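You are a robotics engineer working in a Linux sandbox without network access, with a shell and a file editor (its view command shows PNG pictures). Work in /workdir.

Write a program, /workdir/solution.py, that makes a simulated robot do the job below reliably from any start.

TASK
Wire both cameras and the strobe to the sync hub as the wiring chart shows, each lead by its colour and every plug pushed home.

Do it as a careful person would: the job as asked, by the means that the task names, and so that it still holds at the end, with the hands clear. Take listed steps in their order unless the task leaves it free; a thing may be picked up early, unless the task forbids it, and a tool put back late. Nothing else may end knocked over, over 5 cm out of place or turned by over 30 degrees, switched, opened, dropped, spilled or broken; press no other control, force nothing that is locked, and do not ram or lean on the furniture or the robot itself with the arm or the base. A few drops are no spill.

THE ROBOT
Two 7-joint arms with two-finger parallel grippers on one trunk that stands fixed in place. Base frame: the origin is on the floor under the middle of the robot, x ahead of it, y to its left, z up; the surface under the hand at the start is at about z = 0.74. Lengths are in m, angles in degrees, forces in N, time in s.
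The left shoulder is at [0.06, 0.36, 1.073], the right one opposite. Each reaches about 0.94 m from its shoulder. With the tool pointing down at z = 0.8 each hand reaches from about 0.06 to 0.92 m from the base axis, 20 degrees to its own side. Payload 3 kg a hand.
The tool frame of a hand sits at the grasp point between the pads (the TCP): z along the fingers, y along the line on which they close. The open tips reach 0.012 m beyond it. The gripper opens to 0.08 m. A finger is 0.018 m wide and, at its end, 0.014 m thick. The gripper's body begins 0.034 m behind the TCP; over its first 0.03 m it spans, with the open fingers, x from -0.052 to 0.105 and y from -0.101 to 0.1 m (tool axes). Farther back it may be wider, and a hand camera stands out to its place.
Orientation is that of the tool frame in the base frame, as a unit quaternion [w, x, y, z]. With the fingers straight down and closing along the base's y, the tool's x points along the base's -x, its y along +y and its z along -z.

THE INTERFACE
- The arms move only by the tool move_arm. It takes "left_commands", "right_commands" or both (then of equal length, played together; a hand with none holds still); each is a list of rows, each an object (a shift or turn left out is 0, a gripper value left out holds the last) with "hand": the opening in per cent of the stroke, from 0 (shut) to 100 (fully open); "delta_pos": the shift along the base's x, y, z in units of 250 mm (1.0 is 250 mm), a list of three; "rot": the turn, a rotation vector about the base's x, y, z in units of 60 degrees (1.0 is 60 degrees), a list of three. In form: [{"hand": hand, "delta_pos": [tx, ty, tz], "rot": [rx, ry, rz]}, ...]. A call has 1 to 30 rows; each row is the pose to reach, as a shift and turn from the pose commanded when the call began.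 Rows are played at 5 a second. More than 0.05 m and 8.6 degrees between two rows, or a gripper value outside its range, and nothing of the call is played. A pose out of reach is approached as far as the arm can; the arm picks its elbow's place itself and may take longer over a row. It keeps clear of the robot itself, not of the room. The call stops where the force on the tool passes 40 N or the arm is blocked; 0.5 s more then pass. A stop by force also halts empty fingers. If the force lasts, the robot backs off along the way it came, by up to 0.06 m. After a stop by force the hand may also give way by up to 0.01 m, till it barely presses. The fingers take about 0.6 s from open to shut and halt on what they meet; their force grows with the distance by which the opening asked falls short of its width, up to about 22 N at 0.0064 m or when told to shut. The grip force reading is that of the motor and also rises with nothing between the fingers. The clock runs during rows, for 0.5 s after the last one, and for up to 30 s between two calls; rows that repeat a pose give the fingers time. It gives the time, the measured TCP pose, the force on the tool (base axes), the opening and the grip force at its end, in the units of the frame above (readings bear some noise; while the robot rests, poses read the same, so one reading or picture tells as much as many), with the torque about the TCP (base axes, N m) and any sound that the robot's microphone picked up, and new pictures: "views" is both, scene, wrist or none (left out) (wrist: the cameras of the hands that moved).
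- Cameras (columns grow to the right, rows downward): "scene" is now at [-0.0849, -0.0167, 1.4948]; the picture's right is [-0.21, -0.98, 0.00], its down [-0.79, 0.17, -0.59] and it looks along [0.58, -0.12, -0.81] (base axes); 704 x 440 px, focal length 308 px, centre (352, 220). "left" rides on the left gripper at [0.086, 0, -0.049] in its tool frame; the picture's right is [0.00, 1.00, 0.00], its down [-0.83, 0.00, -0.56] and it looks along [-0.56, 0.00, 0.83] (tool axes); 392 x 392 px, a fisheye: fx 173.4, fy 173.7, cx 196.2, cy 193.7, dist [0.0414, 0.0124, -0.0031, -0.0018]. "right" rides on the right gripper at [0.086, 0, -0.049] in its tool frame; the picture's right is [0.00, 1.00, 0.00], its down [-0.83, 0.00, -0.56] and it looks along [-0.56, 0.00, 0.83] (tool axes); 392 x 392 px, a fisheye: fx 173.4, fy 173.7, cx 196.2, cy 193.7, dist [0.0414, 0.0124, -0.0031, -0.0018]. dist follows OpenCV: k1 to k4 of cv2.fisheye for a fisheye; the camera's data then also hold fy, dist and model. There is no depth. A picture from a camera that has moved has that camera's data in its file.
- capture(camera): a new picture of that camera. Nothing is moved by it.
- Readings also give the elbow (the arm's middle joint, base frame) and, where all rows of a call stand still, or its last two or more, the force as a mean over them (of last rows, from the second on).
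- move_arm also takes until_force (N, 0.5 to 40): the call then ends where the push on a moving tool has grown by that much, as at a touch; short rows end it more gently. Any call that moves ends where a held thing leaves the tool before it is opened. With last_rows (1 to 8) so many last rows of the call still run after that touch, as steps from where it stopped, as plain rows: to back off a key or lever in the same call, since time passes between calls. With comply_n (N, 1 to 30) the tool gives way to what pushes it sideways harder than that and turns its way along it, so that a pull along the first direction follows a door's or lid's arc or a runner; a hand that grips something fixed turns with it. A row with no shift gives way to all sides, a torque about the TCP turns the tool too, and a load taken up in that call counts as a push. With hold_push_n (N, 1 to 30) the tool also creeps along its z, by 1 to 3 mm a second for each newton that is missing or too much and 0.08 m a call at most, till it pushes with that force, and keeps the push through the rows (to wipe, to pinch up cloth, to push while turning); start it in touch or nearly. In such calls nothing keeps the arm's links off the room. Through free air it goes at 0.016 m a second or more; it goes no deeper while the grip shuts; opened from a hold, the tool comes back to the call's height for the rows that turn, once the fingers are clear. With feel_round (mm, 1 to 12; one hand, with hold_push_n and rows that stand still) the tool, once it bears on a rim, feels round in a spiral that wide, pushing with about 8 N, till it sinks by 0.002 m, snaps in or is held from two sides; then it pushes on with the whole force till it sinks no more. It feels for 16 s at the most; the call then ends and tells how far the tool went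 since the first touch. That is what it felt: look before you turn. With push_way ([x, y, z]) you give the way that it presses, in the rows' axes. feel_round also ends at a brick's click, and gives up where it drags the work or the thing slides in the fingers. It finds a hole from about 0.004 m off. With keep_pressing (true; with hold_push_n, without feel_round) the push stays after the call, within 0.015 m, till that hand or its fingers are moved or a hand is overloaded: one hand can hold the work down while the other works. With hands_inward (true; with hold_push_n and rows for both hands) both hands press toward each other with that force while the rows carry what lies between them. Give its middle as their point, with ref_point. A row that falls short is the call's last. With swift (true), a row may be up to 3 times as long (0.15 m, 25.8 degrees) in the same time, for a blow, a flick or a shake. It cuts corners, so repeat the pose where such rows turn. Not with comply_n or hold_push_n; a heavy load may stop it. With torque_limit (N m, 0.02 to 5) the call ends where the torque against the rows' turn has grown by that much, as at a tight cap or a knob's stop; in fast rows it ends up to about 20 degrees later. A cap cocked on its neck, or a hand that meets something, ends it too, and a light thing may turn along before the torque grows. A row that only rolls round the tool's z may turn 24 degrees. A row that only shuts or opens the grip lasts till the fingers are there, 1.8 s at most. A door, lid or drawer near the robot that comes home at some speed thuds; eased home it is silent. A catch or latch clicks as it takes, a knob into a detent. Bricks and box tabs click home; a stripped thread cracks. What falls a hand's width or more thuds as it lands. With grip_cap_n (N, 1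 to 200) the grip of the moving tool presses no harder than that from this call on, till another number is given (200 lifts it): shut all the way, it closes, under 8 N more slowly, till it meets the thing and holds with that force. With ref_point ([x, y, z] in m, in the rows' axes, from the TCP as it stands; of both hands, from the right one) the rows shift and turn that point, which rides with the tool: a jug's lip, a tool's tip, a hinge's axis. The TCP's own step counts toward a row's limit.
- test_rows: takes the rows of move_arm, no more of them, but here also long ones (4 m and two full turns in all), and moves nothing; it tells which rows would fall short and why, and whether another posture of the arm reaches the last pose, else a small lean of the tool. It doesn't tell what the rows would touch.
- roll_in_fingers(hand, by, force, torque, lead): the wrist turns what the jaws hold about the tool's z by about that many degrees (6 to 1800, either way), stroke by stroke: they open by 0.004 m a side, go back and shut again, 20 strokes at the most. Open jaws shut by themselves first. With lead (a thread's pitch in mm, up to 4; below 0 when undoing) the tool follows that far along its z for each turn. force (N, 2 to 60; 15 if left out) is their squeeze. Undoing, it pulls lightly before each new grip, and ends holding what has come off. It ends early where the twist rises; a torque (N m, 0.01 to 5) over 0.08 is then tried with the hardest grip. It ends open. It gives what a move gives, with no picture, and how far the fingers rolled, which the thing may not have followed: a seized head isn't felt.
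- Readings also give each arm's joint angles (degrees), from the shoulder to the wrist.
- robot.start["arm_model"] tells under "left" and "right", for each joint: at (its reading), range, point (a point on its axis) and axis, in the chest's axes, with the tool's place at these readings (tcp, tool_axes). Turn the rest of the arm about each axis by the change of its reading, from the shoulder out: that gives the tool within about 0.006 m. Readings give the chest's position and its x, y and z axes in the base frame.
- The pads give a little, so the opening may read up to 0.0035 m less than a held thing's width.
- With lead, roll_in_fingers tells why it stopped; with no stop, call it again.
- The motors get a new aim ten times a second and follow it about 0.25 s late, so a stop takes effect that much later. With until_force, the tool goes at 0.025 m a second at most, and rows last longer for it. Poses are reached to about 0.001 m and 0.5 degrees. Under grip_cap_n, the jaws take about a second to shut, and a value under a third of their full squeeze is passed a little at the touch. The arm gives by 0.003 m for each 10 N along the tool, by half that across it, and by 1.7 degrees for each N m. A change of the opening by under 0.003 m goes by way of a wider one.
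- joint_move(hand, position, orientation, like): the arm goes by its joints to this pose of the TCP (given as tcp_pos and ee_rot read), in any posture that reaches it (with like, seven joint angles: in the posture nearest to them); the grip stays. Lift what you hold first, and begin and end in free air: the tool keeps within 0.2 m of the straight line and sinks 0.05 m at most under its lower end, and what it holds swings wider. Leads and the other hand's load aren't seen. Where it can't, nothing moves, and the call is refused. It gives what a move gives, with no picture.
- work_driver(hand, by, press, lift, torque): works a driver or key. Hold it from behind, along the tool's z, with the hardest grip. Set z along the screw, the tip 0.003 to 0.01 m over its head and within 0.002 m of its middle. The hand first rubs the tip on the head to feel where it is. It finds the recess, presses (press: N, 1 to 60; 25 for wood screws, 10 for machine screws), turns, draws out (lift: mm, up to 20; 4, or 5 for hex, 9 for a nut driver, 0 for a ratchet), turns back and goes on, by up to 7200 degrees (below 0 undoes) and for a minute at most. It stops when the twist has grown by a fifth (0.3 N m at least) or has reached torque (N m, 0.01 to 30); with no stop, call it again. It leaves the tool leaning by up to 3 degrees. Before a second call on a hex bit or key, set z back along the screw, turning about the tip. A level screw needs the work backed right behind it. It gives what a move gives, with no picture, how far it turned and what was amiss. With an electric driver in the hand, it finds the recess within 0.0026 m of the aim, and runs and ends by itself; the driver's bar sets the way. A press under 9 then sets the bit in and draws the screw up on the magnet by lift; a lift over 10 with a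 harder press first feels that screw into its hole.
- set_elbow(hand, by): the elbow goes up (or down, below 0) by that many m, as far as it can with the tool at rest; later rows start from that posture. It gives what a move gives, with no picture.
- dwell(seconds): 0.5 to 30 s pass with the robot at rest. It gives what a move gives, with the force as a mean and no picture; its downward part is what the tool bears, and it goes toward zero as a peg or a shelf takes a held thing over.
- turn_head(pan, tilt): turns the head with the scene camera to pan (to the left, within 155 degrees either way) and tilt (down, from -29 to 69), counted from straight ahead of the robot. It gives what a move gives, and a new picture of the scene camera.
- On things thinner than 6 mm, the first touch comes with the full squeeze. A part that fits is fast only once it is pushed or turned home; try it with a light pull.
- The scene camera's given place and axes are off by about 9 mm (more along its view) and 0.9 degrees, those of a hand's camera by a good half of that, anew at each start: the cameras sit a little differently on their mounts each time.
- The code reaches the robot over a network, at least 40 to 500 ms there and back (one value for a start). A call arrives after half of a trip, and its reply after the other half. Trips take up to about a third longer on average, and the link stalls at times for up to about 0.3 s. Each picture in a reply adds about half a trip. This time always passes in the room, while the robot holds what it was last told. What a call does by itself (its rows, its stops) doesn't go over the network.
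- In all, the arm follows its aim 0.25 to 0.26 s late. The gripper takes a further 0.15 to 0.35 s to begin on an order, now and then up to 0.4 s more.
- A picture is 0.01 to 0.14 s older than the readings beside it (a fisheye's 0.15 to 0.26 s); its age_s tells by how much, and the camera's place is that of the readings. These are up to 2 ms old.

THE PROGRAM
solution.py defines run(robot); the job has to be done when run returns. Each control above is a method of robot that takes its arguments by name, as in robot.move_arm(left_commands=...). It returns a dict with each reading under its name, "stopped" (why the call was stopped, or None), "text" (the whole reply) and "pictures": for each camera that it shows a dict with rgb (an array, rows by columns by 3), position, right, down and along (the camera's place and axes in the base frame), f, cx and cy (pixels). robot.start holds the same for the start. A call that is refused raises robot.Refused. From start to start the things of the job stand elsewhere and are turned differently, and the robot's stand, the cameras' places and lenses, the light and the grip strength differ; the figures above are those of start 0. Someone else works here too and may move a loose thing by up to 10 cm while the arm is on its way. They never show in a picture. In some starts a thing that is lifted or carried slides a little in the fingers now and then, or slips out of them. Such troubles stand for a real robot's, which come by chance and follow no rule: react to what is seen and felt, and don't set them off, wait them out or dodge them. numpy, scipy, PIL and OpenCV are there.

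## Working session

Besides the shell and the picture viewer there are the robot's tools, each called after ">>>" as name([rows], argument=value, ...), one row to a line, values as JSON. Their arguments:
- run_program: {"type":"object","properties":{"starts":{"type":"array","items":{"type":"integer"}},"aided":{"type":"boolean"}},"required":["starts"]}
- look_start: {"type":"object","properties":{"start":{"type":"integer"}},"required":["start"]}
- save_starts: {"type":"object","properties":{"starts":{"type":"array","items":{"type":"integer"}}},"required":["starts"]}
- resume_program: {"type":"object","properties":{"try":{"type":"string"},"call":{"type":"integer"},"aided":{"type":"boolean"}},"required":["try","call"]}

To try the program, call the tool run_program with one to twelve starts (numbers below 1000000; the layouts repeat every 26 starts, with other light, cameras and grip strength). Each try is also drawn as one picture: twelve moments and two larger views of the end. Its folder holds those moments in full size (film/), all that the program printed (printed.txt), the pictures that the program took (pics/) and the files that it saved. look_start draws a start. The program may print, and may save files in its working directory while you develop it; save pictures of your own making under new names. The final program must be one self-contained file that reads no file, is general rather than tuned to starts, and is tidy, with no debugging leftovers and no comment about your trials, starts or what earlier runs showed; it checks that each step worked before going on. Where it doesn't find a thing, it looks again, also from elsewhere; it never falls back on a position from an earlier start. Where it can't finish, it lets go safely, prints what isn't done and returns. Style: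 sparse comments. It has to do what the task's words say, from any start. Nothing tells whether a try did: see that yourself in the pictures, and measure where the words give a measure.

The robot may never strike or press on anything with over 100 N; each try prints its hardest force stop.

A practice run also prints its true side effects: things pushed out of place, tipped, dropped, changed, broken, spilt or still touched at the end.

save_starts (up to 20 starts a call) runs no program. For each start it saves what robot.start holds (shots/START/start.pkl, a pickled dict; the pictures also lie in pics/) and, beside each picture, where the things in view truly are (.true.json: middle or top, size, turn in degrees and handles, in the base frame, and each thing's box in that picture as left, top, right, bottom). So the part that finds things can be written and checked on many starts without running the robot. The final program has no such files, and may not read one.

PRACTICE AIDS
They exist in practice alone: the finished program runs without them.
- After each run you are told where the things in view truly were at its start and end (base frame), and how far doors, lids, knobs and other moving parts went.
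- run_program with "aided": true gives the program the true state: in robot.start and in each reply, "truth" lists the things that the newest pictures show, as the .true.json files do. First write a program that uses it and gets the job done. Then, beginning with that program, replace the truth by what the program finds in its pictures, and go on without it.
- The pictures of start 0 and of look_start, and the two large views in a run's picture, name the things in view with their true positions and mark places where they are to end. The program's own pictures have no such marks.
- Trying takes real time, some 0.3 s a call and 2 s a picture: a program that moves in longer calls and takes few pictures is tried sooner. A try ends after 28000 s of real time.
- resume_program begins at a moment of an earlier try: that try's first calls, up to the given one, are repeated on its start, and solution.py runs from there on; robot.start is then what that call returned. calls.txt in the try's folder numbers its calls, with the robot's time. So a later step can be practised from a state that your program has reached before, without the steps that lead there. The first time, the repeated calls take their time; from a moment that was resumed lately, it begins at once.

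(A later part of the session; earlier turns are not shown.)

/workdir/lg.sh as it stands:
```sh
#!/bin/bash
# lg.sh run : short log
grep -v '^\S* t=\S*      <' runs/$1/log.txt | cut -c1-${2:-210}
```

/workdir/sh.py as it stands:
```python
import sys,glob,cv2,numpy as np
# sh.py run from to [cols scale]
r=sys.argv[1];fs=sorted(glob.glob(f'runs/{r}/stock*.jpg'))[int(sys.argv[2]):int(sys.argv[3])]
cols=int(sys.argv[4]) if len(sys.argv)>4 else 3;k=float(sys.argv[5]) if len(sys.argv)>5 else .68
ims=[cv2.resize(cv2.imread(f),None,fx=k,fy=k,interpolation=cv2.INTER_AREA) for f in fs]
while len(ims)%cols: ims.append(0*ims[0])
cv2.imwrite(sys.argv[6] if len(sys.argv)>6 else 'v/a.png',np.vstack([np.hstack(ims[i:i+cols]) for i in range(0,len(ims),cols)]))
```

>>> run_program(starts=[0,1,2,3,5,7,12,13,14,19,20,24], aided=true)

```text
start 0: the program ran to its end; ended at 578 s after 229 calls; force stops 1, the hardest at 44 N; side effects: sync green lead is still touched; sync green lead a does not stay where it was left; picture: runs/021_start0/film.png
truly, at the start (base frame, m): red lead middle [0.305, -0.132, 0.743]; red plug middle [0.294, 0.041, 0.747], turned 4.0 degrees; red plug middle [0.316, -0.305, 0.747], turned -176.0 degrees; green lead middle [0.434, -0.247, 0.744]; green plug middle [0.507, -0.057, 0.746], turned -22.0 degrees; green plug middle [0.382, -0.443, 0.746], turned 165.0 degrees; white lead middle [0.421, -0.067, 0.744]; white plug middle [0.371, 0.112, 0.746], turned 16.0 degrees; white plug middle [0.496, -0.236, 0.747], turned -147.0 degrees; blue lead middle [0.451, -0.217, 0.743]; blue plug middle [0.421, -0.02, 0.747], turned -9.0 degrees; blue plug middle [0.497, -0.415, 0.747], turned -174.0 degrees; yellow lead middle [0.441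, 0.007, 0.744]; yellow plug middle [0.464, 0.179, 0.746], turned -6.0 degrees; yellow plug middle [0.387, -0.157, 0.746], turned 151.0 degrees; wiring chart middle [0.749, -0.148, 0.873], turned -90.0 degrees
truly, at the end (base frame, m): red lead middle [0.444, 0.109, 0.766]; red plug middle [0.532, 0.185, 0.78], turned -90.0 degrees; red plug middle [0.532, 0.038, 0.78], turned -90.0 degrees; green lead middle [0.367, 0.529, 1.007]; green plug middle [0.356, 0.56, 0.887], turned 173.0 degrees; green plug middle [0.406, 0.473, 0.914], turned 78.0 degrees; white lead middle [0.329, -0.086, 0.746]; white plug middle [0.354, 0.092, 0.747], turned -23.0 degrees; white plug middle [0.397, -0.242, 0.747], turned -127.0 degrees; blue lead middle [0.356, -0.242, 0.744]; blue plug middle [0.3, -0.047, 0.747], turned 15.0 degrees; blue plug middle [0.426, -0.432, 0.747], turned -152.0 degrees; yellow lead middle [0.445, 0.067, 0.766]; yellow plug middle [0.533, 0.142, 0.78], turned -91.0 degrees; yellow plug middle [0.533, -0.007, 0.78], turned -91.0 degrees; motion logger middle [0.385, -0.57, 0.748], turned -10.0 degrees
A yellow plug is in its socket.
A yellow plug is in its socket.
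A red plug is in its socket.
A red plug is in its socket.
A green plug is in its socket.
Giving up: the left arm was stopped: stopped (left hand): the force on the tool passed its limit at 44 N (the readings are from after the stop); the commanded pose is now the measured one.
Not wired: blue, green, white.

start 1: the program ran to its end; ended at 1069 s after 417 calls; force stops 0; side effects: none; picture: runs/021_start1/film.png
truly, at the start (base frame, m): red lead middle [0.454, 0.106, 0.743]; red plug middle [0.441, 0.279, 0.747], turned 4.0 degrees; red plug middle [0.467, -0.067, 0.747], turned -176.0 degrees; green lead middle [0.534, -0.238, 0.743]; green plug middle [0.509, -0.035, 0.746], turned 7.0 degrees; green plug middle [0.562, -0.44, 0.746], turned -173.0 degrees; white lead middle [0.548, -0.054, 0.745]; white plug middle [0.552, 0.128, 0.746], turned 12.0 degrees; white plug middle [0.543, -0.234, 0.747], turned -164.0 degrees; blue lead middle [0.544, -0.037, 0.743]; blue plug middle [0.477, 0.154, 0.747], turned 9.0 degrees; blue plug middle [0.611, -0.227, 0.747], turned -172.0 degrees; yellow lead middle [0.591, 0.072, 0.743]; yellow plug middle [0.576, 0.245, 0.746], turned 5.0 degrees; yellow plug middle [0.607, -0.102, 0.746], turned -175.0 degrees; lens middle [0.565, 0.405, 0.759], turned 90.0 degrees
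truly, at the end (base frame, m): red lead middle [0.594, 0.159, 0.766]; red plug middle [0.683, 0.235, 0.78], turned -90.0 degrees; red plug middle [0.682, 0.088, 0.78], turned -90.0 degrees; green lead middle [0.595, -0.218, 0.759]; green plug middle [0.683, -0.092, 0.78], turned -91.0 degrees; green plug middle [0.683, -0.339, 0.78], turned -90.0 degrees; white lead middle [0.593, -0.1, 0.761]; white plug middle [0.681, -0.002, 0.78], turned -90.0 degrees; white plug middle [0.681, -0.197, 0.78], turned -91.0 degrees; blue lead middle [0.595, -0.175, 0.765]; blue plug middle [0.683, -0.047, 0.78], turned -90.0 degrees; blue plug middle [0.682, -0.295, 0.78], turned -90.0 degrees; yellow lead middle [0.595, 0.114, 0.764]; yellow plug middle [0.683, 0.191, 0.78], turned -90.0 degrees; yellow plug middle [0.683, 0.043, 0.78], turned -90.0 degrees; diffuser cap middle [0.485, 0.49, 0.746], turned 90.0 degrees
A yellow plug is in its socket.
A yellow plug is in its socket.
A red plug is in its socket.
A red plug is in its socket.
A green plug is in its socket.
A green plug is in its socket.
A white plug is in its socket.
A white plug is in its socket.
A blue plug is in its socket.
A blue plug is in its socket.
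All five leads are wired.

start 2: the program ran to its end; ended at 1420 s after 549 calls; force stops 2, the hardest at 40 N; side effects: none; picture: runs/021_start2/film.png
truly, at the start (base frame, m): red lead middle [0.369, 0.003, 0.743]; red plug middle [0.376, 0.176, 0.747], turned -2.0 degrees; red plug middle [0.362, -0.17, 0.747], turned 178.0 degrees; green lead middle [0.513, -0.157, 0.745]; green plug middle [0.58, 0.034, 0.746], turned -26.0 degrees; green plug middle [0.504, -0.356, 0.746], turned -170.0 degrees; white lead middle [0.462, 0.029, 0.743]; white plug middle [0.487, 0.214, 0.746], turned -8.0 degrees; white plug middle [0.441, -0.157, 0.746], turned 173.0 degrees; blue lead middle [0.523, -0.071, 0.743]; blue plug middle [0.522, 0.131, 0.747], turned -9.0 degrees; blue plug middle [0.555, -0.271, 0.747], turned -172.0 degrees; yellow lead middle [0.544, 0.12, 0.743]; yellow plug middle [0.54, 0.294, 0.746], turned -1.0 degrees; yellow plug middle [0.567, -0.052, 0.746], turned -171.0 degrees; motion logger middle [0.435, -0.47, 0.748], turned -10.0 degrees
truly, at the end (base frame, m): red lead middle [0.495, 0.21, 0.764]; red plug middle [0.582, 0.285, 0.78], turned -90.0 degrees; red plug middle [0.583, 0.138, 0.78], turned -90.0 degrees; green lead middle [0.496, -0.163, 0.762]; green plug middle [0.583, -0.042, 0.78], turned 89.0 degrees; green plug middle [0.583, -0.289, 0.78], turned 90.0 degrees; white lead middle [0.495, -0.058, 0.762]; white plug middle [0.581, 0.048, 0.78], turned -91.0 degrees; white plug middle [0.581, -0.147, 0.78], turned -89.0 degrees; blue lead middle [0.495, -0.124, 0.765]; blue plug middle [0.582, 0.003, 0.78], turned -90.0 degrees; blue plug middle [0.582, -0.245, 0.78], turned -90.0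 degrees; yellow lead middle [0.499, 0.152, 0.765]; yellow plug middle [0.583, 0.241, 0.78], turned -91.0 degrees; yellow plug middle [0.583, 0.093, 0.78], turned -90.0 degrees; diffuser cap middle [0.385, 0.54, 0.746], turned 90.0 degrees
A green plug is in its socket.
A green plug is in its socket.
A white plug is in its socket.
A white plug is in its socket.
A yellow plug is in its socket.
A yellow plug is in its socket.
A blue plug is in its socket.
A blue plug is in its socket.
A red plug is in its socket.
A red plug is in its socket.
Setback: the left arm fell short.
All five leads are wired.

start 3: the program ran to its end; ended at 947 s after 386 calls; force stops 0; side effects: none; picture: runs/021_start3/film.png
truly, at the start (base frame, m): red lead middle [0.378, 0.202, 0.745]; red plug middle [0.386, 0.375, 0.747], turned -4.0 degrees; red plug middle [0.351, 0.031, 0.748], turned 161.0 degrees; green lead middle [0.361, -0.048, 0.744]; green plug middle [0.365, 0.156, 0.746], turned 1.0 degrees; green plug middle [0.359, -0.252, 0.746], turned -179.0 degrees; white lead middle [0.471, 0.085, 0.743]; white plug middle [0.433, 0.268, 0.746], turned 12.0 degrees; white plug middle [0.508, -0.098, 0.746], turned -168.0 degrees; blue lead middle [0.374, 0.016, 0.743]; blue plug middle [0.317, 0.21, 0.747], turned 13.0 degrees; blue plug middle [0.424, -0.181, 0.747], turned -166.0 degrees; yellow lead middle [0.52, 0.201, 0.743]; yellow plug middle [0.526, 0.375, 0.746], turned -2.0 degrees; yellow plug middle [0.516, 0.027, 0.746], turned 178.0 degrees; lens middle [0.415, 0.505, 0.759], turned 90.0 degrees
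truly, at the end (base frame, m): red lead middle [0.444, 0.26, 0.769]; red plug middle [0.532, 0.335, 0.78], turned -90.0 degrees; red plug middle [0.533, 0.188, 0.78], turned -90.0 degrees; green lead middle [0.445, -0.117, 0.761]; green plug middle [0.533, 0.008, 0.78], turned -90.0 degrees; green plug middle [0.533, -0.239, 0.78], turned -90.0 degrees; white lead middle [0.446, 0.006, 0.761]; white plug middle [0.531, 0.098, 0.78], turned 90.0 degrees; white plug middle [0.531, -0.097, 0.78], turned 91.0 degrees; blue lead middle [0.445, -0.073, 0.762]; blue plug middle [0.533, 0.053, 0.78], turned -90.0 degrees; blue plug middle [0.532, -0.195, 0.78], turned -90.0 degrees; yellow lead middle [0.444, 0.22, 0.769]; yellow plug middle [0.533, 0.291, 0.78], turned 90.0 degrees; yellow plug middle [0.533, 0.143, 0.78], turned 90.0 degrees; lens middle [0.415, 0.505, 0.759], turned 90.0 degrees
truly, parts that move: tag box left inner wall turns from 90 (shut) to 0 (open) degrees: 0 at the start, 0 to 0 on the way, 0 at the end
A yellow plug is in its socket.
A yellow plug is in its socket.
A red plug is in its socket.
A red plug is in its socket.
A white plug is in its socket.
A white plug is in its socket.
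A green plug is in its socket.
A green plug is in its socket.
A blue plug is in its socket.
A blue plug is in its socket.
Setback: the right arm fell short.
All five leads are wired.

start 5: the program ran to its end; ended at 1412 s after 556 calls; force stops 0; side effects: none; picture: runs/021_start5/film.png
truly, at the start (base frame, m): red lead middle [0.501, 0.088, 0.743]; red plug middle [0.533, 0.258, 0.747], turned -9.0 degrees; red plug middle [0.464, -0.081, 0.747], turned 172.0 degrees; green lead middle [0.487, -0.089, 0.744]; green plug middle [0.461, 0.112, 0.746], turned 11.0 degrees; green plug middle [0.496, -0.293, 0.746], turned -177.0 degrees; white lead middle [0.656, 0.057, 0.743]; white plug middle [0.65, 0.244, 0.746], turned 0.0 degrees; white plug middle [0.663, -0.13, 0.746], turned -178.0 degrees; blue lead middle [0.605, -0.173, 0.743]; blue plug middle [0.588, 0.03, 0.747], turned 5.0 degrees; blue plug middle [0.615, -0.376, 0.747], turned -179.0 degrees; yellow lead middle [0.556, 0.022, 0.75]; yellow plug middle [0.671, 0.142, 0.746], turned -26.0 degrees; yellow plug middle [0.397, -0.033, 0.746], turned 91.0 degrees; lens middle [0.565, 0.405, 0.759], turned 90.0 degrees
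truly, at the end (base frame, m): red lead middle [0.596, 0.153, 0.766]; red plug middle [0.682, 0.235, 0.78], turned -90.0 degrees; red plug middle [0.682, 0.089, 0.78], turned -90.0 degrees; green lead middle [0.594, -0.217, 0.764]; green plug middle [0.683, -0.092, 0.78], turned -91.0 degrees; green plug middle [0.683, -0.339, 0.78], turned -90.0 degrees; white lead middle [0.596, -0.1, 0.762]; white plug middle [0.681, -0.002, 0.78], turned 91.0 degrees; white plug middle [0.681, -0.197, 0.78], turned 90.0 degrees; blue lead middle [0.596, -0.173, 0.759]; blue plug middle [0.682, -0.047, 0.78], turned -90.0 degrees; blue plug middle [0.683, -0.295, 0.78], turned -90.0 degrees; yellow lead middle [0.6, 0.135, 0.771]; yellow plug middle [0.683, 0.191, 0.78], turned -90.0 degrees; yellow plug middle [0.683, 0.043, 0.78], turned -90.0 degrees; diffuser cap middle [0.485, 0.49, 0.746], turned 90.0 degrees
A yellow plug is in its socket.
A yellow plug is in its socket.
A blue plug is in its socket.
A blue plug is in its socket.
A red plug is in its socket.
A red plug is in its socket.
A white plug is in its socket.
Setback: the lead slipped out of the fingers.
A white plug is in its socket.
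A green plug is in its socket.
A green plug is in its socket.
Setback: the left arm fell short.
All five leads are wired.

start 7: the program ran to its end; ended at 1296 s after 480 calls; force stops 0; side effects: none; picture: runs/021_start7/film.png
truly, at the start (base frame, m): red lead middle [0.321, 0.042, 0.743]; red plug middle [0.336, 0.215, 0.747], turned -5.0 degrees; red plug middle [0.306, -0.131, 0.747], turned 175.0 degrees; green lead middle [0.415, -0.099, 0.743]; green plug middle [0.41, 0.105, 0.746], turned 2.0 degrees; green plug middle [0.423, -0.303, 0.746], turned -178.0 degrees; white lead middle [0.443, 0.029, 0.744]; white plug middle [0.402, 0.209, 0.746], turned 17.0 degrees; white plug middle [0.439, -0.156, 0.746], turned 171.0 degrees; blue lead middle [0.507, -0.094, 0.743]; blue plug middle [0.501, 0.109, 0.747], turned 2.0 degrees; blue plug middle [0.514, -0.298, 0.747], turned -177.0 degrees; yellow lead middle [0.442, 0.126, 0.743]; yellow plug middle [0.423, 0.299, 0.746], turned 6.0 degrees; yellow plug middle [0.446, -0.048, 0.746], turned 177.0 degrees; wiring chart middle [0.745, 0.143, 0.873], turned -85.0 degrees
truly, at the end (base frame, m): red lead middle [0.444, 0.259, 0.767]; red plug middle [0.533, 0.335, 0.78], turned -90.0 degrees; red plug middle [0.533, 0.188, 0.78], turned -90.0 degrees; green lead middle [0.444, -0.116, 0.764]; green plug middle [0.533, 0.008, 0.78], turned -90.0 degrees; green plug middle [0.533, -0.239, 0.78], turned -90.0 degrees; white lead middle [0.445, -0.001, 0.761]; white plug middle [0.531, 0.098, 0.78], turned -90.0 degrees; white plug middle [0.531, -0.097, 0.78], turned -91.0 degrees; blue lead middle [0.445, -0.072, 0.76]; blue plug middle [0.533, 0.053, 0.78], turned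 -90.0 degrees; blue plug middle [0.533, -0.195, 0.78], turned -90.0 degrees; yellow lead middle [0.445, 0.213, 0.769]; yellow plug middle [0.533, 0.291, 0.78], turned 90.0 degrees; yellow plug middle [0.533, 0.143, 0.78], turned 90.0 degrees; lens middle [0.415, 0.505, 0.759], turned 90.0 degrees
truly, parts that move: tag box left inner wall turns from 90 (shut) to 0 (open) degrees: 0 at the start, 0 to 0 on the way, 0 at the end
A yellow plug is in its socket.
A yellow plug is in its socket.
Setback: the fingers do not hold just the white cable.
A blue plug is in its socket.
A blue plug is in its socket.
A white plug is in its socket.
A white plug is in its socket.
A green plug is in its socket.
A green plug is in its socket.
A red plug is in its socket.
A red plug is in its socket.
All five leads are wired.

start 12: the program ran to its end; ended at 852 s after 328 calls; force stops 1, the hardest at 48 N; side effects: none; picture: runs/021_start12/film.png
truly, at the start (base frame, m): red lead middle [0.284, -0.026, 0.743]; red plug middle [0.288, 0.147, 0.747], turned -1.0 degrees; red plug middle [0.281, -0.2, 0.747], turned 179.0 degrees; green lead middle [0.324, -0.106, 0.743]; green plug middle [0.347, 0.097, 0.746], turned -6.0 degrees; green plug middle [0.303, -0.308, 0.746], turned 174.0 degrees; white lead middle [0.479, -0.02, 0.744]; white plug middle [0.46, 0.164, 0.746], turned -2.0 degrees; white plug middle [0.549, -0.189, 0.746], turned -145.0 degrees; blue lead middle [0.446, -0.195, 0.743]; blue plug middle [0.413, 0.006, 0.747], turned 9.0 degrees; blue plug middle [0.476, -0.396, 0.747], turned -172.0 degrees; yellow lead middle [0.468, -0.116, 0.744]; yellow plug middle [0.536, 0.042, 0.746], turned -15.0 degrees; yellow plug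 middle [0.363, -0.253, 0.746], turned 133.0 degrees; logger battery middle [0.505, -0.58, 0.748], turned 7.0 degrees
truly, at the end (base frame, m): red lead middle [0.444, 0.109, 0.768]; red plug middle [0.532, 0.185, 0.78], turned -90.0 degrees; red plug middle [0.532, 0.038, 0.78], turned -90.0 degrees; green lead middle [0.577, -0.097, 0.797]; green plug middle [0.532, -0.142, 0.78], turned -89.0 degrees; white lead middle [0.445, -0.15, 0.763]; white plug middle [0.53, -0.052, 0.78], turned -89.0 degrees; white plug middle [0.531, -0.247, 0.781], turned -84.0 degrees; blue lead middle [0.444, -0.219, 0.766]; blue plug middle [0.532, -0.097, 0.78], turned -91.0 degrees; blue plug middle [0.533, -0.344, 0.78], turned -91.0 degrees; yellow lead middle [0.445, 0.082, 0.77]; yellow plug middle [0.531, 0.141, 0.78], turned -90.0 degrees; yellow plug middle [0.532, -0.007, 0.78], turned -91.0 degrees; motion logger middle [0.385, -0.57, 0.748], turned -10.0 degrees; camera module middle [0.415, 0.435, 0.761], turned -76.0 degrees
A yellow plug is in its socket.
A yellow plug is in its socket.
A white plug is in its socket.
Setback: the fingers do not hold the white plug squarely.
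Setback: the lead slipped out of the fingers.
A white plug is in its socket.
A blue plug is in its socket.
A blue plug is in its socket.
A green plug is in its socket.
Setback: the right arm was stopped: stopped in row 6 (right hand): the force on the tool passed its limit at 48 N (the readings are from after the stop); the commanded pose is now the measured one.
A red plug is in its socket.
A red plug is in its socket.
Giving up: no way is found to go on.
Not wired: green.

start 13: the program ran to its end; ended at 951 s after 377 calls; force stops 1, the hardest at 40 N; side effects: none; picture: runs/021_start13/film.png
truly, at the start (base frame, m): red lead middle [0.497, 0.131, 0.743]; red plug middle [0.563, 0.291, 0.747], turned -22.0 degrees; red plug middle [0.434, -0.031, 0.747], turned 160.0 degrees; green lead middle [0.466, -0.132, 0.743]; green plug middle [0.539, 0.057, 0.746], turned -30.0 degrees; green plug middle [0.435, -0.332, 0.746], turned 175.0 degrees; white lead middle [0.577, 0.032, 0.743]; white plug middle [0.565, 0.213, 0.746], turned -16.0 degrees; white plug middle [0.643, -0.14, 0.746], turned -158.0 degrees; blue lead middle [0.587, -0.197, 0.743]; blue plug middle [0.56, 0.005, 0.747], turned 9.0 degrees; blue plug middle [0.611, -0.399, 0.747], turned -173.0 degrees; yellow lead middle [0.576, -0.008, 0.75]; yellow plug middle [0.622, 0.156, 0.746], turned -24.0 degrees; yellow plug middle [0.596, -0.173, 0.746], turned -158.0 degrees; motion logger middle [0.535, -0.52, 0.748], turned -10.0 degrees
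truly, at the end (base frame, m): red lead middle [0.594, 0.159, 0.767]; red plug middle [0.682, 0.235, 0.78], turned -90.0 degrees; red plug middle [0.682, 0.088, 0.78], turned -90.0 degrees; green lead middle [0.594, -0.217, 0.764]; green plug middle [0.683, -0.092, 0.78], turned -90.0 degrees; green plug middle [0.683, -0.339, 0.78], turned -90.0 degrees; white lead middle [0.595, -0.101, 0.76]; white plug middle [0.681, -0.002, 0.78], turned -89.0 degrees; white plug middle [0.681, -0.197, 0.78], turned -91.0 degrees; blue lead middle [0.594, -0.171, 0.763]; blue plug middle [0.683, -0.047, 0.78], turned -90.0 degrees; blue plug middle [0.683, -0.294, 0.78], turned -90.0 degrees; yellow lead middle [0.595, 0.115, 0.765]; yellow plug middle [0.683, 0.191, 0.78], turned -88.0 degrees; yellow plug middle [0.683, 0.043, 0.78], turned -91.0 degrees; diffuser cap middle [0.485, 0.49, 0.746], turned 90.0 degrees
A white plug is in its socket.
A white plug is in its socket.
A yellow plug is in its socket.
Setback: the yellow plug did not go home.
A blue plug is in its socket.
A blue plug is in its socket.
A red plug is in its socket.
A red plug is in its socket.
A green plug is in its socket.
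A green plug is in its socket.
All five leads are wired.

start 14: the program ran to its end; ended at 1113 s after 449 calls; force stops 0; side effects: none; picture: runs/021_start14/film.png
truly, at the start (base frame, m): red lead middle [0.38, 0.1, 0.743]; red plug middle [0.414, 0.27, 0.747], turned -11.0 degrees; red plug middle [0.346, -0.07, 0.747], turned 169.0 degrees; green lead middle [0.415, -0.122, 0.744]; green plug middle [0.448, 0.077, 0.746], turned 162.0 degrees; green plug middle [0.429, -0.325, 0.746], turned 9.0 degrees; white lead middle [0.446, -0.015, 0.743]; white plug middle [0.377, 0.158, 0.747], turned 27.0 degrees; white plug middle [0.5, -0.194, 0.746], turned -164.0 degrees; blue lead middle [0.55, -0.128, 0.743]; blue plug middle [0.572, 0.075, 0.747], turned -6.0 degrees; blue plug middle [0.527, -0.33, 0.747], turned 174.0 degrees; yellow lead middle [0.493, 0.11, 0.743]; yellow plug middle [0.468, 0.282, 0.746], turned 9.0 degrees; yellow plug middle [0.52, -0.062, 0.746], turned -172.0 degrees; logger battery middle [0.555, -0.48, 0.748], turned 7.0 degrees
truly, at the end (base frame, m): red lead middle [0.494, 0.209, 0.767]; red plug middle [0.582, 0.285, 0.78], turned -90.0 degrees; red plug middle [0.582, 0.138, 0.78], turned -90.0 degrees; green lead middle [0.493, -0.163, 0.768]; green plug middle [0.583, -0.042, 0.78], turned 90.0 degrees; green plug middle [0.583, -0.289, 0.78], turned 90.0 degrees; white lead middle [0.495, -0.053, 0.761]; white plug middle [0.581, 0.048, 0.78], turned -90.0 degrees; white plug middle [0.581, -0.147, 0.78], turned -90.0 degrees; blue lead middle [0.494, -0.122, 0.763]; blue plug middle [0.583, 0.003, 0.78], turned -90.0 degrees; blue plug middle [0.582, -0.245, 0.78], turned -89.0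 degrees; yellow lead middle [0.495, 0.163, 0.765]; yellow plug middle [0.583, 0.241, 0.78], turned 93.0 degrees; yellow plug middle [0.583, 0.093, 0.78], turned -91.0 degrees; diffuser cap middle [0.385, 0.54, 0.746], turned 90.0 degrees
A blue plug is in its socket.
A blue plug is in its socket.
Setback: something is in the way at the white plug.
A white plug is in its socket.
A white plug is in its socket.
A yellow plug is in its socket.
A yellow plug is in its socket.
A green plug is in its socket.
A green plug is in its socket.
A red plug is in its socket.
A red plug is in its socket.
All five leads are wired.

start 19: the program ran to its end; ended at 1295 s after 487 calls; force stops 1, the hardest at 40 N; side effects: none; picture: runs/021_start19/film.png
truly, at the start (base frame, m): red lead middle [0.476, 0.186, 0.743]; red plug middle [0.45, 0.358, 0.747], turned 9.0 degrees; red plug middle [0.503, 0.015, 0.747], turned -171.0 degrees; green lead middle [0.419, -0.07, 0.743]; green plug middle [0.411, 0.134, 0.746], turned 3.0 degrees; green plug middle [0.43, -0.274, 0.746], turned -177.0 degrees; white lead middle [0.526, 0.151, 0.743]; white plug middle [0.505, 0.337, 0.746], turned 6.0 degrees; white plug middle [0.545, -0.035, 0.746], turned -174.0 degrees; blue lead middle [0.582, -0.108, 0.743]; blue plug middle [0.55, 0.093, 0.747], turned 8.0 degrees; blue plug middle [0.623, -0.308, 0.747], turned -167.0 degrees; yellow lead middle [0.595, 0.006, 0.743]; yellow plug middle [0.572, 0.178, 0.746], turned 8.0 degrees; yellow plug middle [0.62, -0.166, 0.746], turned -172.0 degrees; logger battery middle [0.605, -0.43, 0.748], turned 7.0 degrees
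truly, at the end (base frame, m): red lead middle [0.547, 0.251, 0.764]; red plug middle [0.632, 0.335, 0.78], turned -90.0 degrees; red plug middle [0.632, 0.189, 0.78], turned -90.0 degrees; green lead middle [0.544, -0.117, 0.764]; green plug middle [0.633, 0.008, 0.78], turned -90.0 degrees; green plug middle [0.633, -0.239, 0.78], turned -90.0 degrees; white lead middle [0.546, 0.001, 0.762]; white plug middle [0.631, 0.098, 0.78], turned 90.0 degrees; white plug middle [0.631, -0.097, 0.78], turned 91.0 degrees; blue lead middle [0.545, -0.072, 0.761]; blue plug middle [0.632, 0.053, 0.78], turned -90.0 degrees; blue plug middle [0.632, -0.195, 0.78], turned -90.0 degrees; yellow lead middle [0.545, 0.218, 0.766]; yellow plug middle [0.633, 0.291, 0.78], turned -90.0 degrees; yellow plug middle [0.633, 0.143, 0.78], turned -90.0 degrees; knurled nut middle [0.435, 0.51, 0.748], turned 90.0 degrees
truly, parts that move: tag box left front ear turns from 90 (shut) to 0 (open) degrees: -0 at the start, -0 to -0 on the way, -0 at the end
A red plug is in its socket.
A red plug is in its socket.
Setback: the fingers do not hold just the white cable.
A yellow plug is in its socket.
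A yellow plug is in its socket.
A blue plug is in its socket.
A blue plug is in its socket.
A white plug is in its socket.
A white plug is in its socket.
A green plug is in its socket.
A green plug is in its socket.
All five leads are wired.

start 20: the program ran to its end; ended at 902 s after 321 calls; force stops 0; side effects: sync red lead a on the floor; sync red lead b on the floor; picture: runs/021_start20/film.png
truly, at the start (base frame, m): red lead middle [0.436, 0.111, 0.743]; red plug middle [0.438, 0.284, 0.747], turned -1.0 degrees; red plug middle [0.434, -0.063, 0.747], turned 179.0 degrees; green lead middle [0.515, -0.069, 0.743]; green plug middle [0.498, 0.134, 0.746], turned 5.0 degrees; green plug middle [0.533, -0.273, 0.746], turned -175.0 degrees; white lead middle [0.594, -0.106, 0.743]; white plug middle [0.598, 0.081, 0.746], turned -1.0 degrees; white plug middle [0.589, -0.292, 0.746], turned 179.0 degrees; blue lead middle [0.657, -0.151, 0.743]; blue plug middle [0.647, 0.052, 0.747], turned 4.0 degrees; blue plug middle [0.666, -0.354, 0.747], turned -177.0 degrees; yellow lead middle [0.64, -0.021, 0.744]; yellow plug middle [0.622, 0.152, 0.746], turned 1.0 degrees; yellow plug middle [0.68, -0.19, 0.746], turned -162.0 degrees; lens middle [0.565, 0.455, 0.759], turned 90.0 degrees
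truly, at the end (base frame, m): red lead middle [0.401, -0.241, 0.003]; green lead middle [0.593, -0.167, 0.765]; green plug middle [0.683, -0.042, 0.78], turned -90.0 degrees; green plug middle [0.683, -0.289, 0.78], turned -90.0 degrees; white lead middle [0.593, -0.051, 0.764]; white plug middle [0.681, 0.048, 0.781], turned -90.0 degrees; white plug middle [0.68, -0.147, 0.781], turned -90.0 degrees; blue lead middle [0.595, -0.123, 0.76]; blue plug middle [0.682, 0.003, 0.78], turned -90.0 degrees; blue plug middle [0.683, -0.245, 0.78], turned -90.0 degrees; yellow lead middle [0.594, 0.165, 0.766]; yellow plug middle [0.683, 0.241, 0.78], turned -90.0 degrees; yellow plug middle [0.682, 0.093, 0.78], turned -90.0 degrees; diffuser cap middle [0.485, 0.54, 0.746], turned 90.0 degrees; knurled nut middle [0.485, 0.46, 0.748], turned 90.0 degrees; tag box left front ear middle [0.479, -0.655, 0.741], turned to -0.0 degrees (shut 90.0, open 0.0)
truly, parts that move: tag box left front ear turns from 90 (shut) to 0 (open) degrees: -0 at the start, -0 to -0 on the way, -0 at the end
A blue plug is in its socket.
A blue plug is in its socket.
A yellow plug is in its socket.
A yellow plug is in its socket.
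A white plug is in its socket.
A white plug is in its socket.
A green plug is in its socket.
A green plug is in its socket.
Giving up: no way is found to go on.
Not wired: red.

start 24: the program ran to its end; ended at 1348 s after 545 calls; force stops 0; side effects: none; picture: runs/021_start24/film.png
truly, at the start (base frame, m): red lead middle [0.293, -0.049, 0.743]; red plug middle [0.31, 0.123, 0.747], turned -5.0 degrees; red plug middle [0.277, -0.222, 0.747], turned 175.0 degrees; green lead middle [0.476, -0.242, 0.765]; green plug middle [0.572, -0.092, 0.834], turned 2.0 degrees; green plug middle [0.435, -0.433, 0.746], turned 170.0 degrees; white lead middle [0.494, 0.044, 0.743]; white plug middle [0.479, 0.23, 0.746], turned 0.0 degrees; white plug middle [0.524, -0.14, 0.746], turned -172.0 degrees; blue lead middle [0.453, -0.136, 0.743]; blue plug middle [0.448, 0.067, 0.747], turned 2.0 degrees; blue plug middle [0.459, -0.339, 0.747], turned -177.0 degrees; yellow lead middle [0.5, -0.011, 0.744]; yellow plug middle [0.536, 0.159, 0.746], turned -10.0 degrees; yellow plug middle [0.461, -0.18, 0.746], turned 166.0 degrees; wiring chart middle [0.812, 0.082, 0.873], turned -90.0 degrees
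truly, at the end (base frame, m): red lead middle [0.445, 0.16, 0.764]; red plug middle [0.532, 0.236, 0.78], turned -90.0 degrees; red plug middle [0.532, 0.088, 0.78], turned -90.0 degrees; green lead middle [0.446, -0.222, 0.76]; green plug middle [0.533, -0.092, 0.78], turned -90.0 degrees; green plug middle [0.533, -0.339, 0.78], turned -91.0 degrees; white lead middle [0.447, -0.108, 0.759]; white plug middle [0.531, -0.002, 0.78], turned -90.0 degrees; white plug middle [0.531, -0.197, 0.78], turned -90.0 degrees; blue lead middle [0.444, -0.172, 0.76]; blue plug middle [0.532, -0.047, 0.78], turned -90.0 degrees; blue plug middle [0.533, -0.294, 0.78], turned -91.0 degrees; yellow lead middle [0.446, 0.117, 0.768]; yellow plug middle [0.533, 0.191, 0.78], turned -90.0 degrees; yellow plug middle [0.533, 0.043, 0.78], turned -90.0 degrees; camera module middle [0.415, 0.485, 0.761], turned -76.0 degrees
A red plug is in its socket.
A red plug is in its socket.
Setback: something is in the way at the white cable.
A yellow plug is in its socket.
Setback: something is in the way at the yellow plug.
A yellow plug is in its socket.
A white plug is in its socket.
A white plug is in its socket.
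A green plug is in its socket.
Setback: the green plug did not go home.
A green plug is in its socket.
A blue plug is in its socket.
A blue plug is in its socket.
All five leads are wired.
```

```bash
cd /workdir; ./lg.sh 021_start0 200 | tail -42 | grep -v FINAL; python sh.py 021_start0 0 12 3 0.68 v/a.png
```

```text
[176 t=438] pinch blue P([-0.098 -0.228  0.012] yaw124) 0.013999999999999999 P([-0.14  -0.348  0.015] yaw124)
[180 t=452]   centred by [-0.8 -0.6  0. ]
[183 t=458]   down right P([-0.0988 -0.2286  0.012 ] yaw124) open 0.0144 off [-0.2 -0.4  0.3]
[185 t=468] lay_down right P([-0.14  -0.348  0.015] yaw124)
[193 t=482] STOCK 9 home 4 4.0s pic 230_right
[193 t=482] plug_in <green [-0.136  0.004  0.006] h50 p0 s1.02>
[199 t=497]   sight <green [-0.1366  0.0054  0.0071] h54 p3 s0.90> err(along,across,up) [ 4.1 -0.5  1.1] h -179.9 p 2.5
[202 t=505]   gripped right 0.0107 G(f0 l6 [-0.0033 -0.      0.0095])
[206 t=521]    press {'feel_round': 4} False [10.4  0.1  1.5]
[207 t=528]    text heard: snap
[207 t=528]    press {'feel_round': 7} True [ 3.7  0.6 -1.7]
[207 t=528]   push True off [1.  1.1 0.6] open 0.0109
[213 t=537] STOCK 10 home 5 4.5s pic 252_right
[213 t=537] plug_in <green [-0.19  -0.376  0.006] h-80 p0 s1.03>
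[213 t=537]   unfeasible plug_in  0.2s
[213 t=537] move_closer <green [-0.19  -0.376  0.006] h-80 p0 s1.03>
[213 t=537] move_plug <green [-0.19  -0.376  0.006] h-80 p0 s1.03> <green [-0.135 -0.292  0.006] h-60 p0 s1.03>
[213 t=537]   unfeasible move_plug  0.2s
[213 t=537] move_plug <green [-0.19  -0.376  0.006] h-80 p0 s1.03> <green [-0.135  -0.2926  0.006 ] h-60 p0 s1.03>
[213 t=537]   unfeasible move_plug  0.2s
[213 t=537] move_plug <green [-0.19  -0.376  0.006] h-80 p0 s1.03> <green [-0.135  -0.3043  0.006 ] h-60 p0 s1.03>
[213 t=537]   unfeasible move_plug  0.2s
[213 t=537]   unfeasible move_closer  0.5s
[213 t=537] draw_out <green [-0.19  -0.376  0.006] h-80 p0 s1.03> .
[213 t=537] pinch green P([-0.1456 -0.124   0.012 ] yaw-132) 0.013999999999999999 P([-0.11  -0.024  0.015] yaw-132)
[217 t=550]   centred by [ 3.7 -3.3  0. ]
[220 t=557]   down left P([-0.1418 -0.1273  0.012 ] yaw-132) open 0.014 off [ 0.3 -0.9  0.2]
[222 t=565] lay_down left P([-0.11  -0.024  0.015] yaw-132)
[227 t=575]    stopped joint_move stopped (left hand): the force on the tool passed its limit at 44 N (the readings are from after the stop); the commanded pose is now the measured one
[227 t=575]    text heard: pop
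[227 t=575]   TROUBLE take_stock the left arm was stopped: stopped (left hand): the force on the tool passed its limit at 44 N (the readings are from after the stop); the commanded pose is now the mea
[228 t=578] END
```

View /workdir/v/a.png

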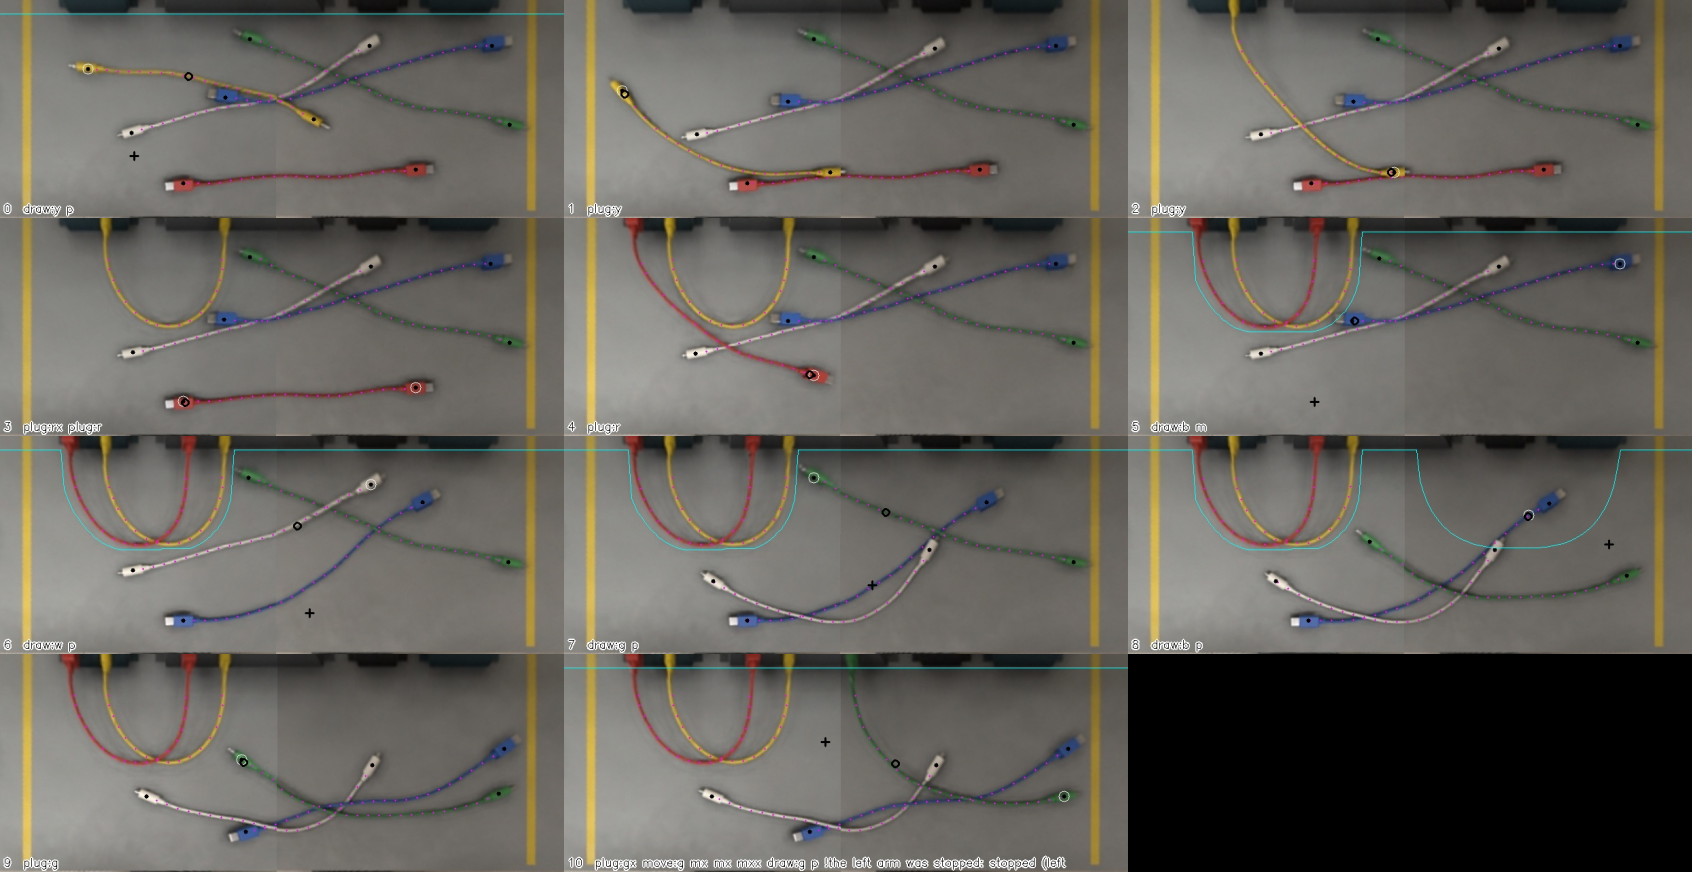

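```bash
cd /workdir && ls runs/021_start0/pics | grep png | tail -5; ls runs/021_start0/film; tail -14 runs/021_start0/calls.txt | cut -c1-220
```

```text
236_right.png
251_left.png
252_right.png
256_left.png
269_scene.png
00_0s.png
01_25s.png
02_66s.png
03_92s.png
04_123s.png
05_159s.png
06_196s.png
07_248s.png
08_318s.png
09_406s.png
10_505s.png
11_578s.png
216 550.0 s move_arm
217 550.1 s capture
218 551.7 s move_arm
219 556.0 s move_arm
220 556.8 s move_arm
221 558.6 s move_arm
222 565.3 s move_arm
223 566.3 s move_arm
224 569.5 s move_arm
225 571.1 s move_arm
226 573.0 s move_arm
227 575.2 s joint_move
228 578.1 s joint_move
229 578.2 s capture
```

```bash
cd /workdir && python - <<'EOF'
import cv2,numpy as np
a=cv2.imread('runs/021_start0/film/11_578s.png');b=cv2.imread('runs/021_start0/pics/256_left.png');print(a.shape)
h=480;a=cv2.resize(a,(int(a.shape[1]*h/a.shape[0]),h));b=cv2.resize(b,(h,h))
cv2.imwrite('v/a.png',np.hstack([a,b]))
EOF
./lg.sh 021_start12 200 | grep -v FINAL | grep -n -A14 -B16 'passed its limit' | head -60; python sh.py 021_start12 6 18 3 0.68 v/b.png
```

```text
(400, 640, 3)
86-[246 t=644]   unfeasible move_plug  0.1s
87-[246 t=644] move_plug <green [-0.244 -0.316  0.006] h-80 p0 s1.09> <green [-0.135  -0.3286  0.006 ] h-60 p0 s1.09>
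88-[246 t=644]   unfeasible move_plug  0.1s
89-[246 t=644] move_plug <green [-0.244 -0.316  0.006] h-80 p0 s1.09> <green [-0.135  -0.3223  0.006 ] h-60 p0 s1.09>
90-[246 t=644]   unfeasible move_plug  0.1s
91-[246 t=644]   unfeasible move_closer  0.4s
92-[246 t=644] draw_out <green [-0.244 -0.316  0.006] h-80 p0 s1.09> .
93-[246 t=644] pinch green P([-0.174  -0.1088  0.012 ] yaw30) 0.013999999999999999 P([-0.1     0.0112  0.015 ] yaw30)
94-[250 t=656]   centred by [ 2.5 -4.3  0. ]
95-[252 t=661]   down left P([-0.1715 -0.1131  0.012 ] yaw30) open 0.0141 off [-1.6  2.5  0.5]
96-[254 t=671] lay_down left P([-0.1     0.0112  0.015 ] yaw30)
97-[262 t=684] STOCK 13 home 7 3.4s pic 303_right
98-[262 t=684] draw_out <green [-0.02   0.174  0.006] h0 p0 s1.04> .
99-[262 t=684] rake green P([-0.0553  0.178   0.014 ] yaw-0) .
100-[263 t=691]    text heard: thud, thud
101-[267 t=700]   down right P([-0.0553  0.178   0.0135] yaw-0) open 0.0 off [ 0.5 -0.5  0.8]
102:[271 t=708]    stopped move_arm stopped in row 6 (right hand): the force on the tool passed its limit at 48 N (the readings are from after the stop); the commanded pose is now the me
103:[271 t=708]   TROUBLE rake the right arm was stopped: stopped in row 6 (right hand): the force on the tool passed its limit at 48 N (the readings are from after the stop); the commanded pose is now th
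104-[279 t=720] STOCK 14 home 7 6.6s pic 321_right
105-[279 t=720]      MISSING green
106-[279 t=720] draw_out <green [-0.0056 -0.0595  0.002 ] h0 p0 s1.00> .
107-[279 t=720]   unfeasible draw_out  0.0s
108-[279 t=720] plug_in <red [-0.26   0.198  0.006] h80 p0 s1.25>
109-[285 t=735]   sight <red [-0.2582  0.1966  0.007 ] h78 p-0 s0.92> err(along,across,up) [-1.4 -0.7  0.1] h -0.6 p -0.1
110-[288 t=744]   gripped right 0.015 G(f0 l6 [-0.002  -0.      0.0074])
111-[292 t=766]    text heard: snap
112-[292 t=766]    press {'feel_round': 4} True [5.2 0.1 0.1]
113-[292 t=766]   push True off [ 0.7 -0.2 -0.2] open 0.015
114-[302 t=782] STOCK 15 home 8 6.4s pic 346_right
115-[302 t=782]      MISSING green
116-[302 t=782] plug_in <red [-0.236  0.006  0.006] h-120 p0 s1.25>
117-[308 t=796]   sight <red [-0.2346  0.008   0.007 ] h-116 p-0 s0.89> err(along,across,up) [-1.3  0.1  0.1] h 0.1 p -0.0
```

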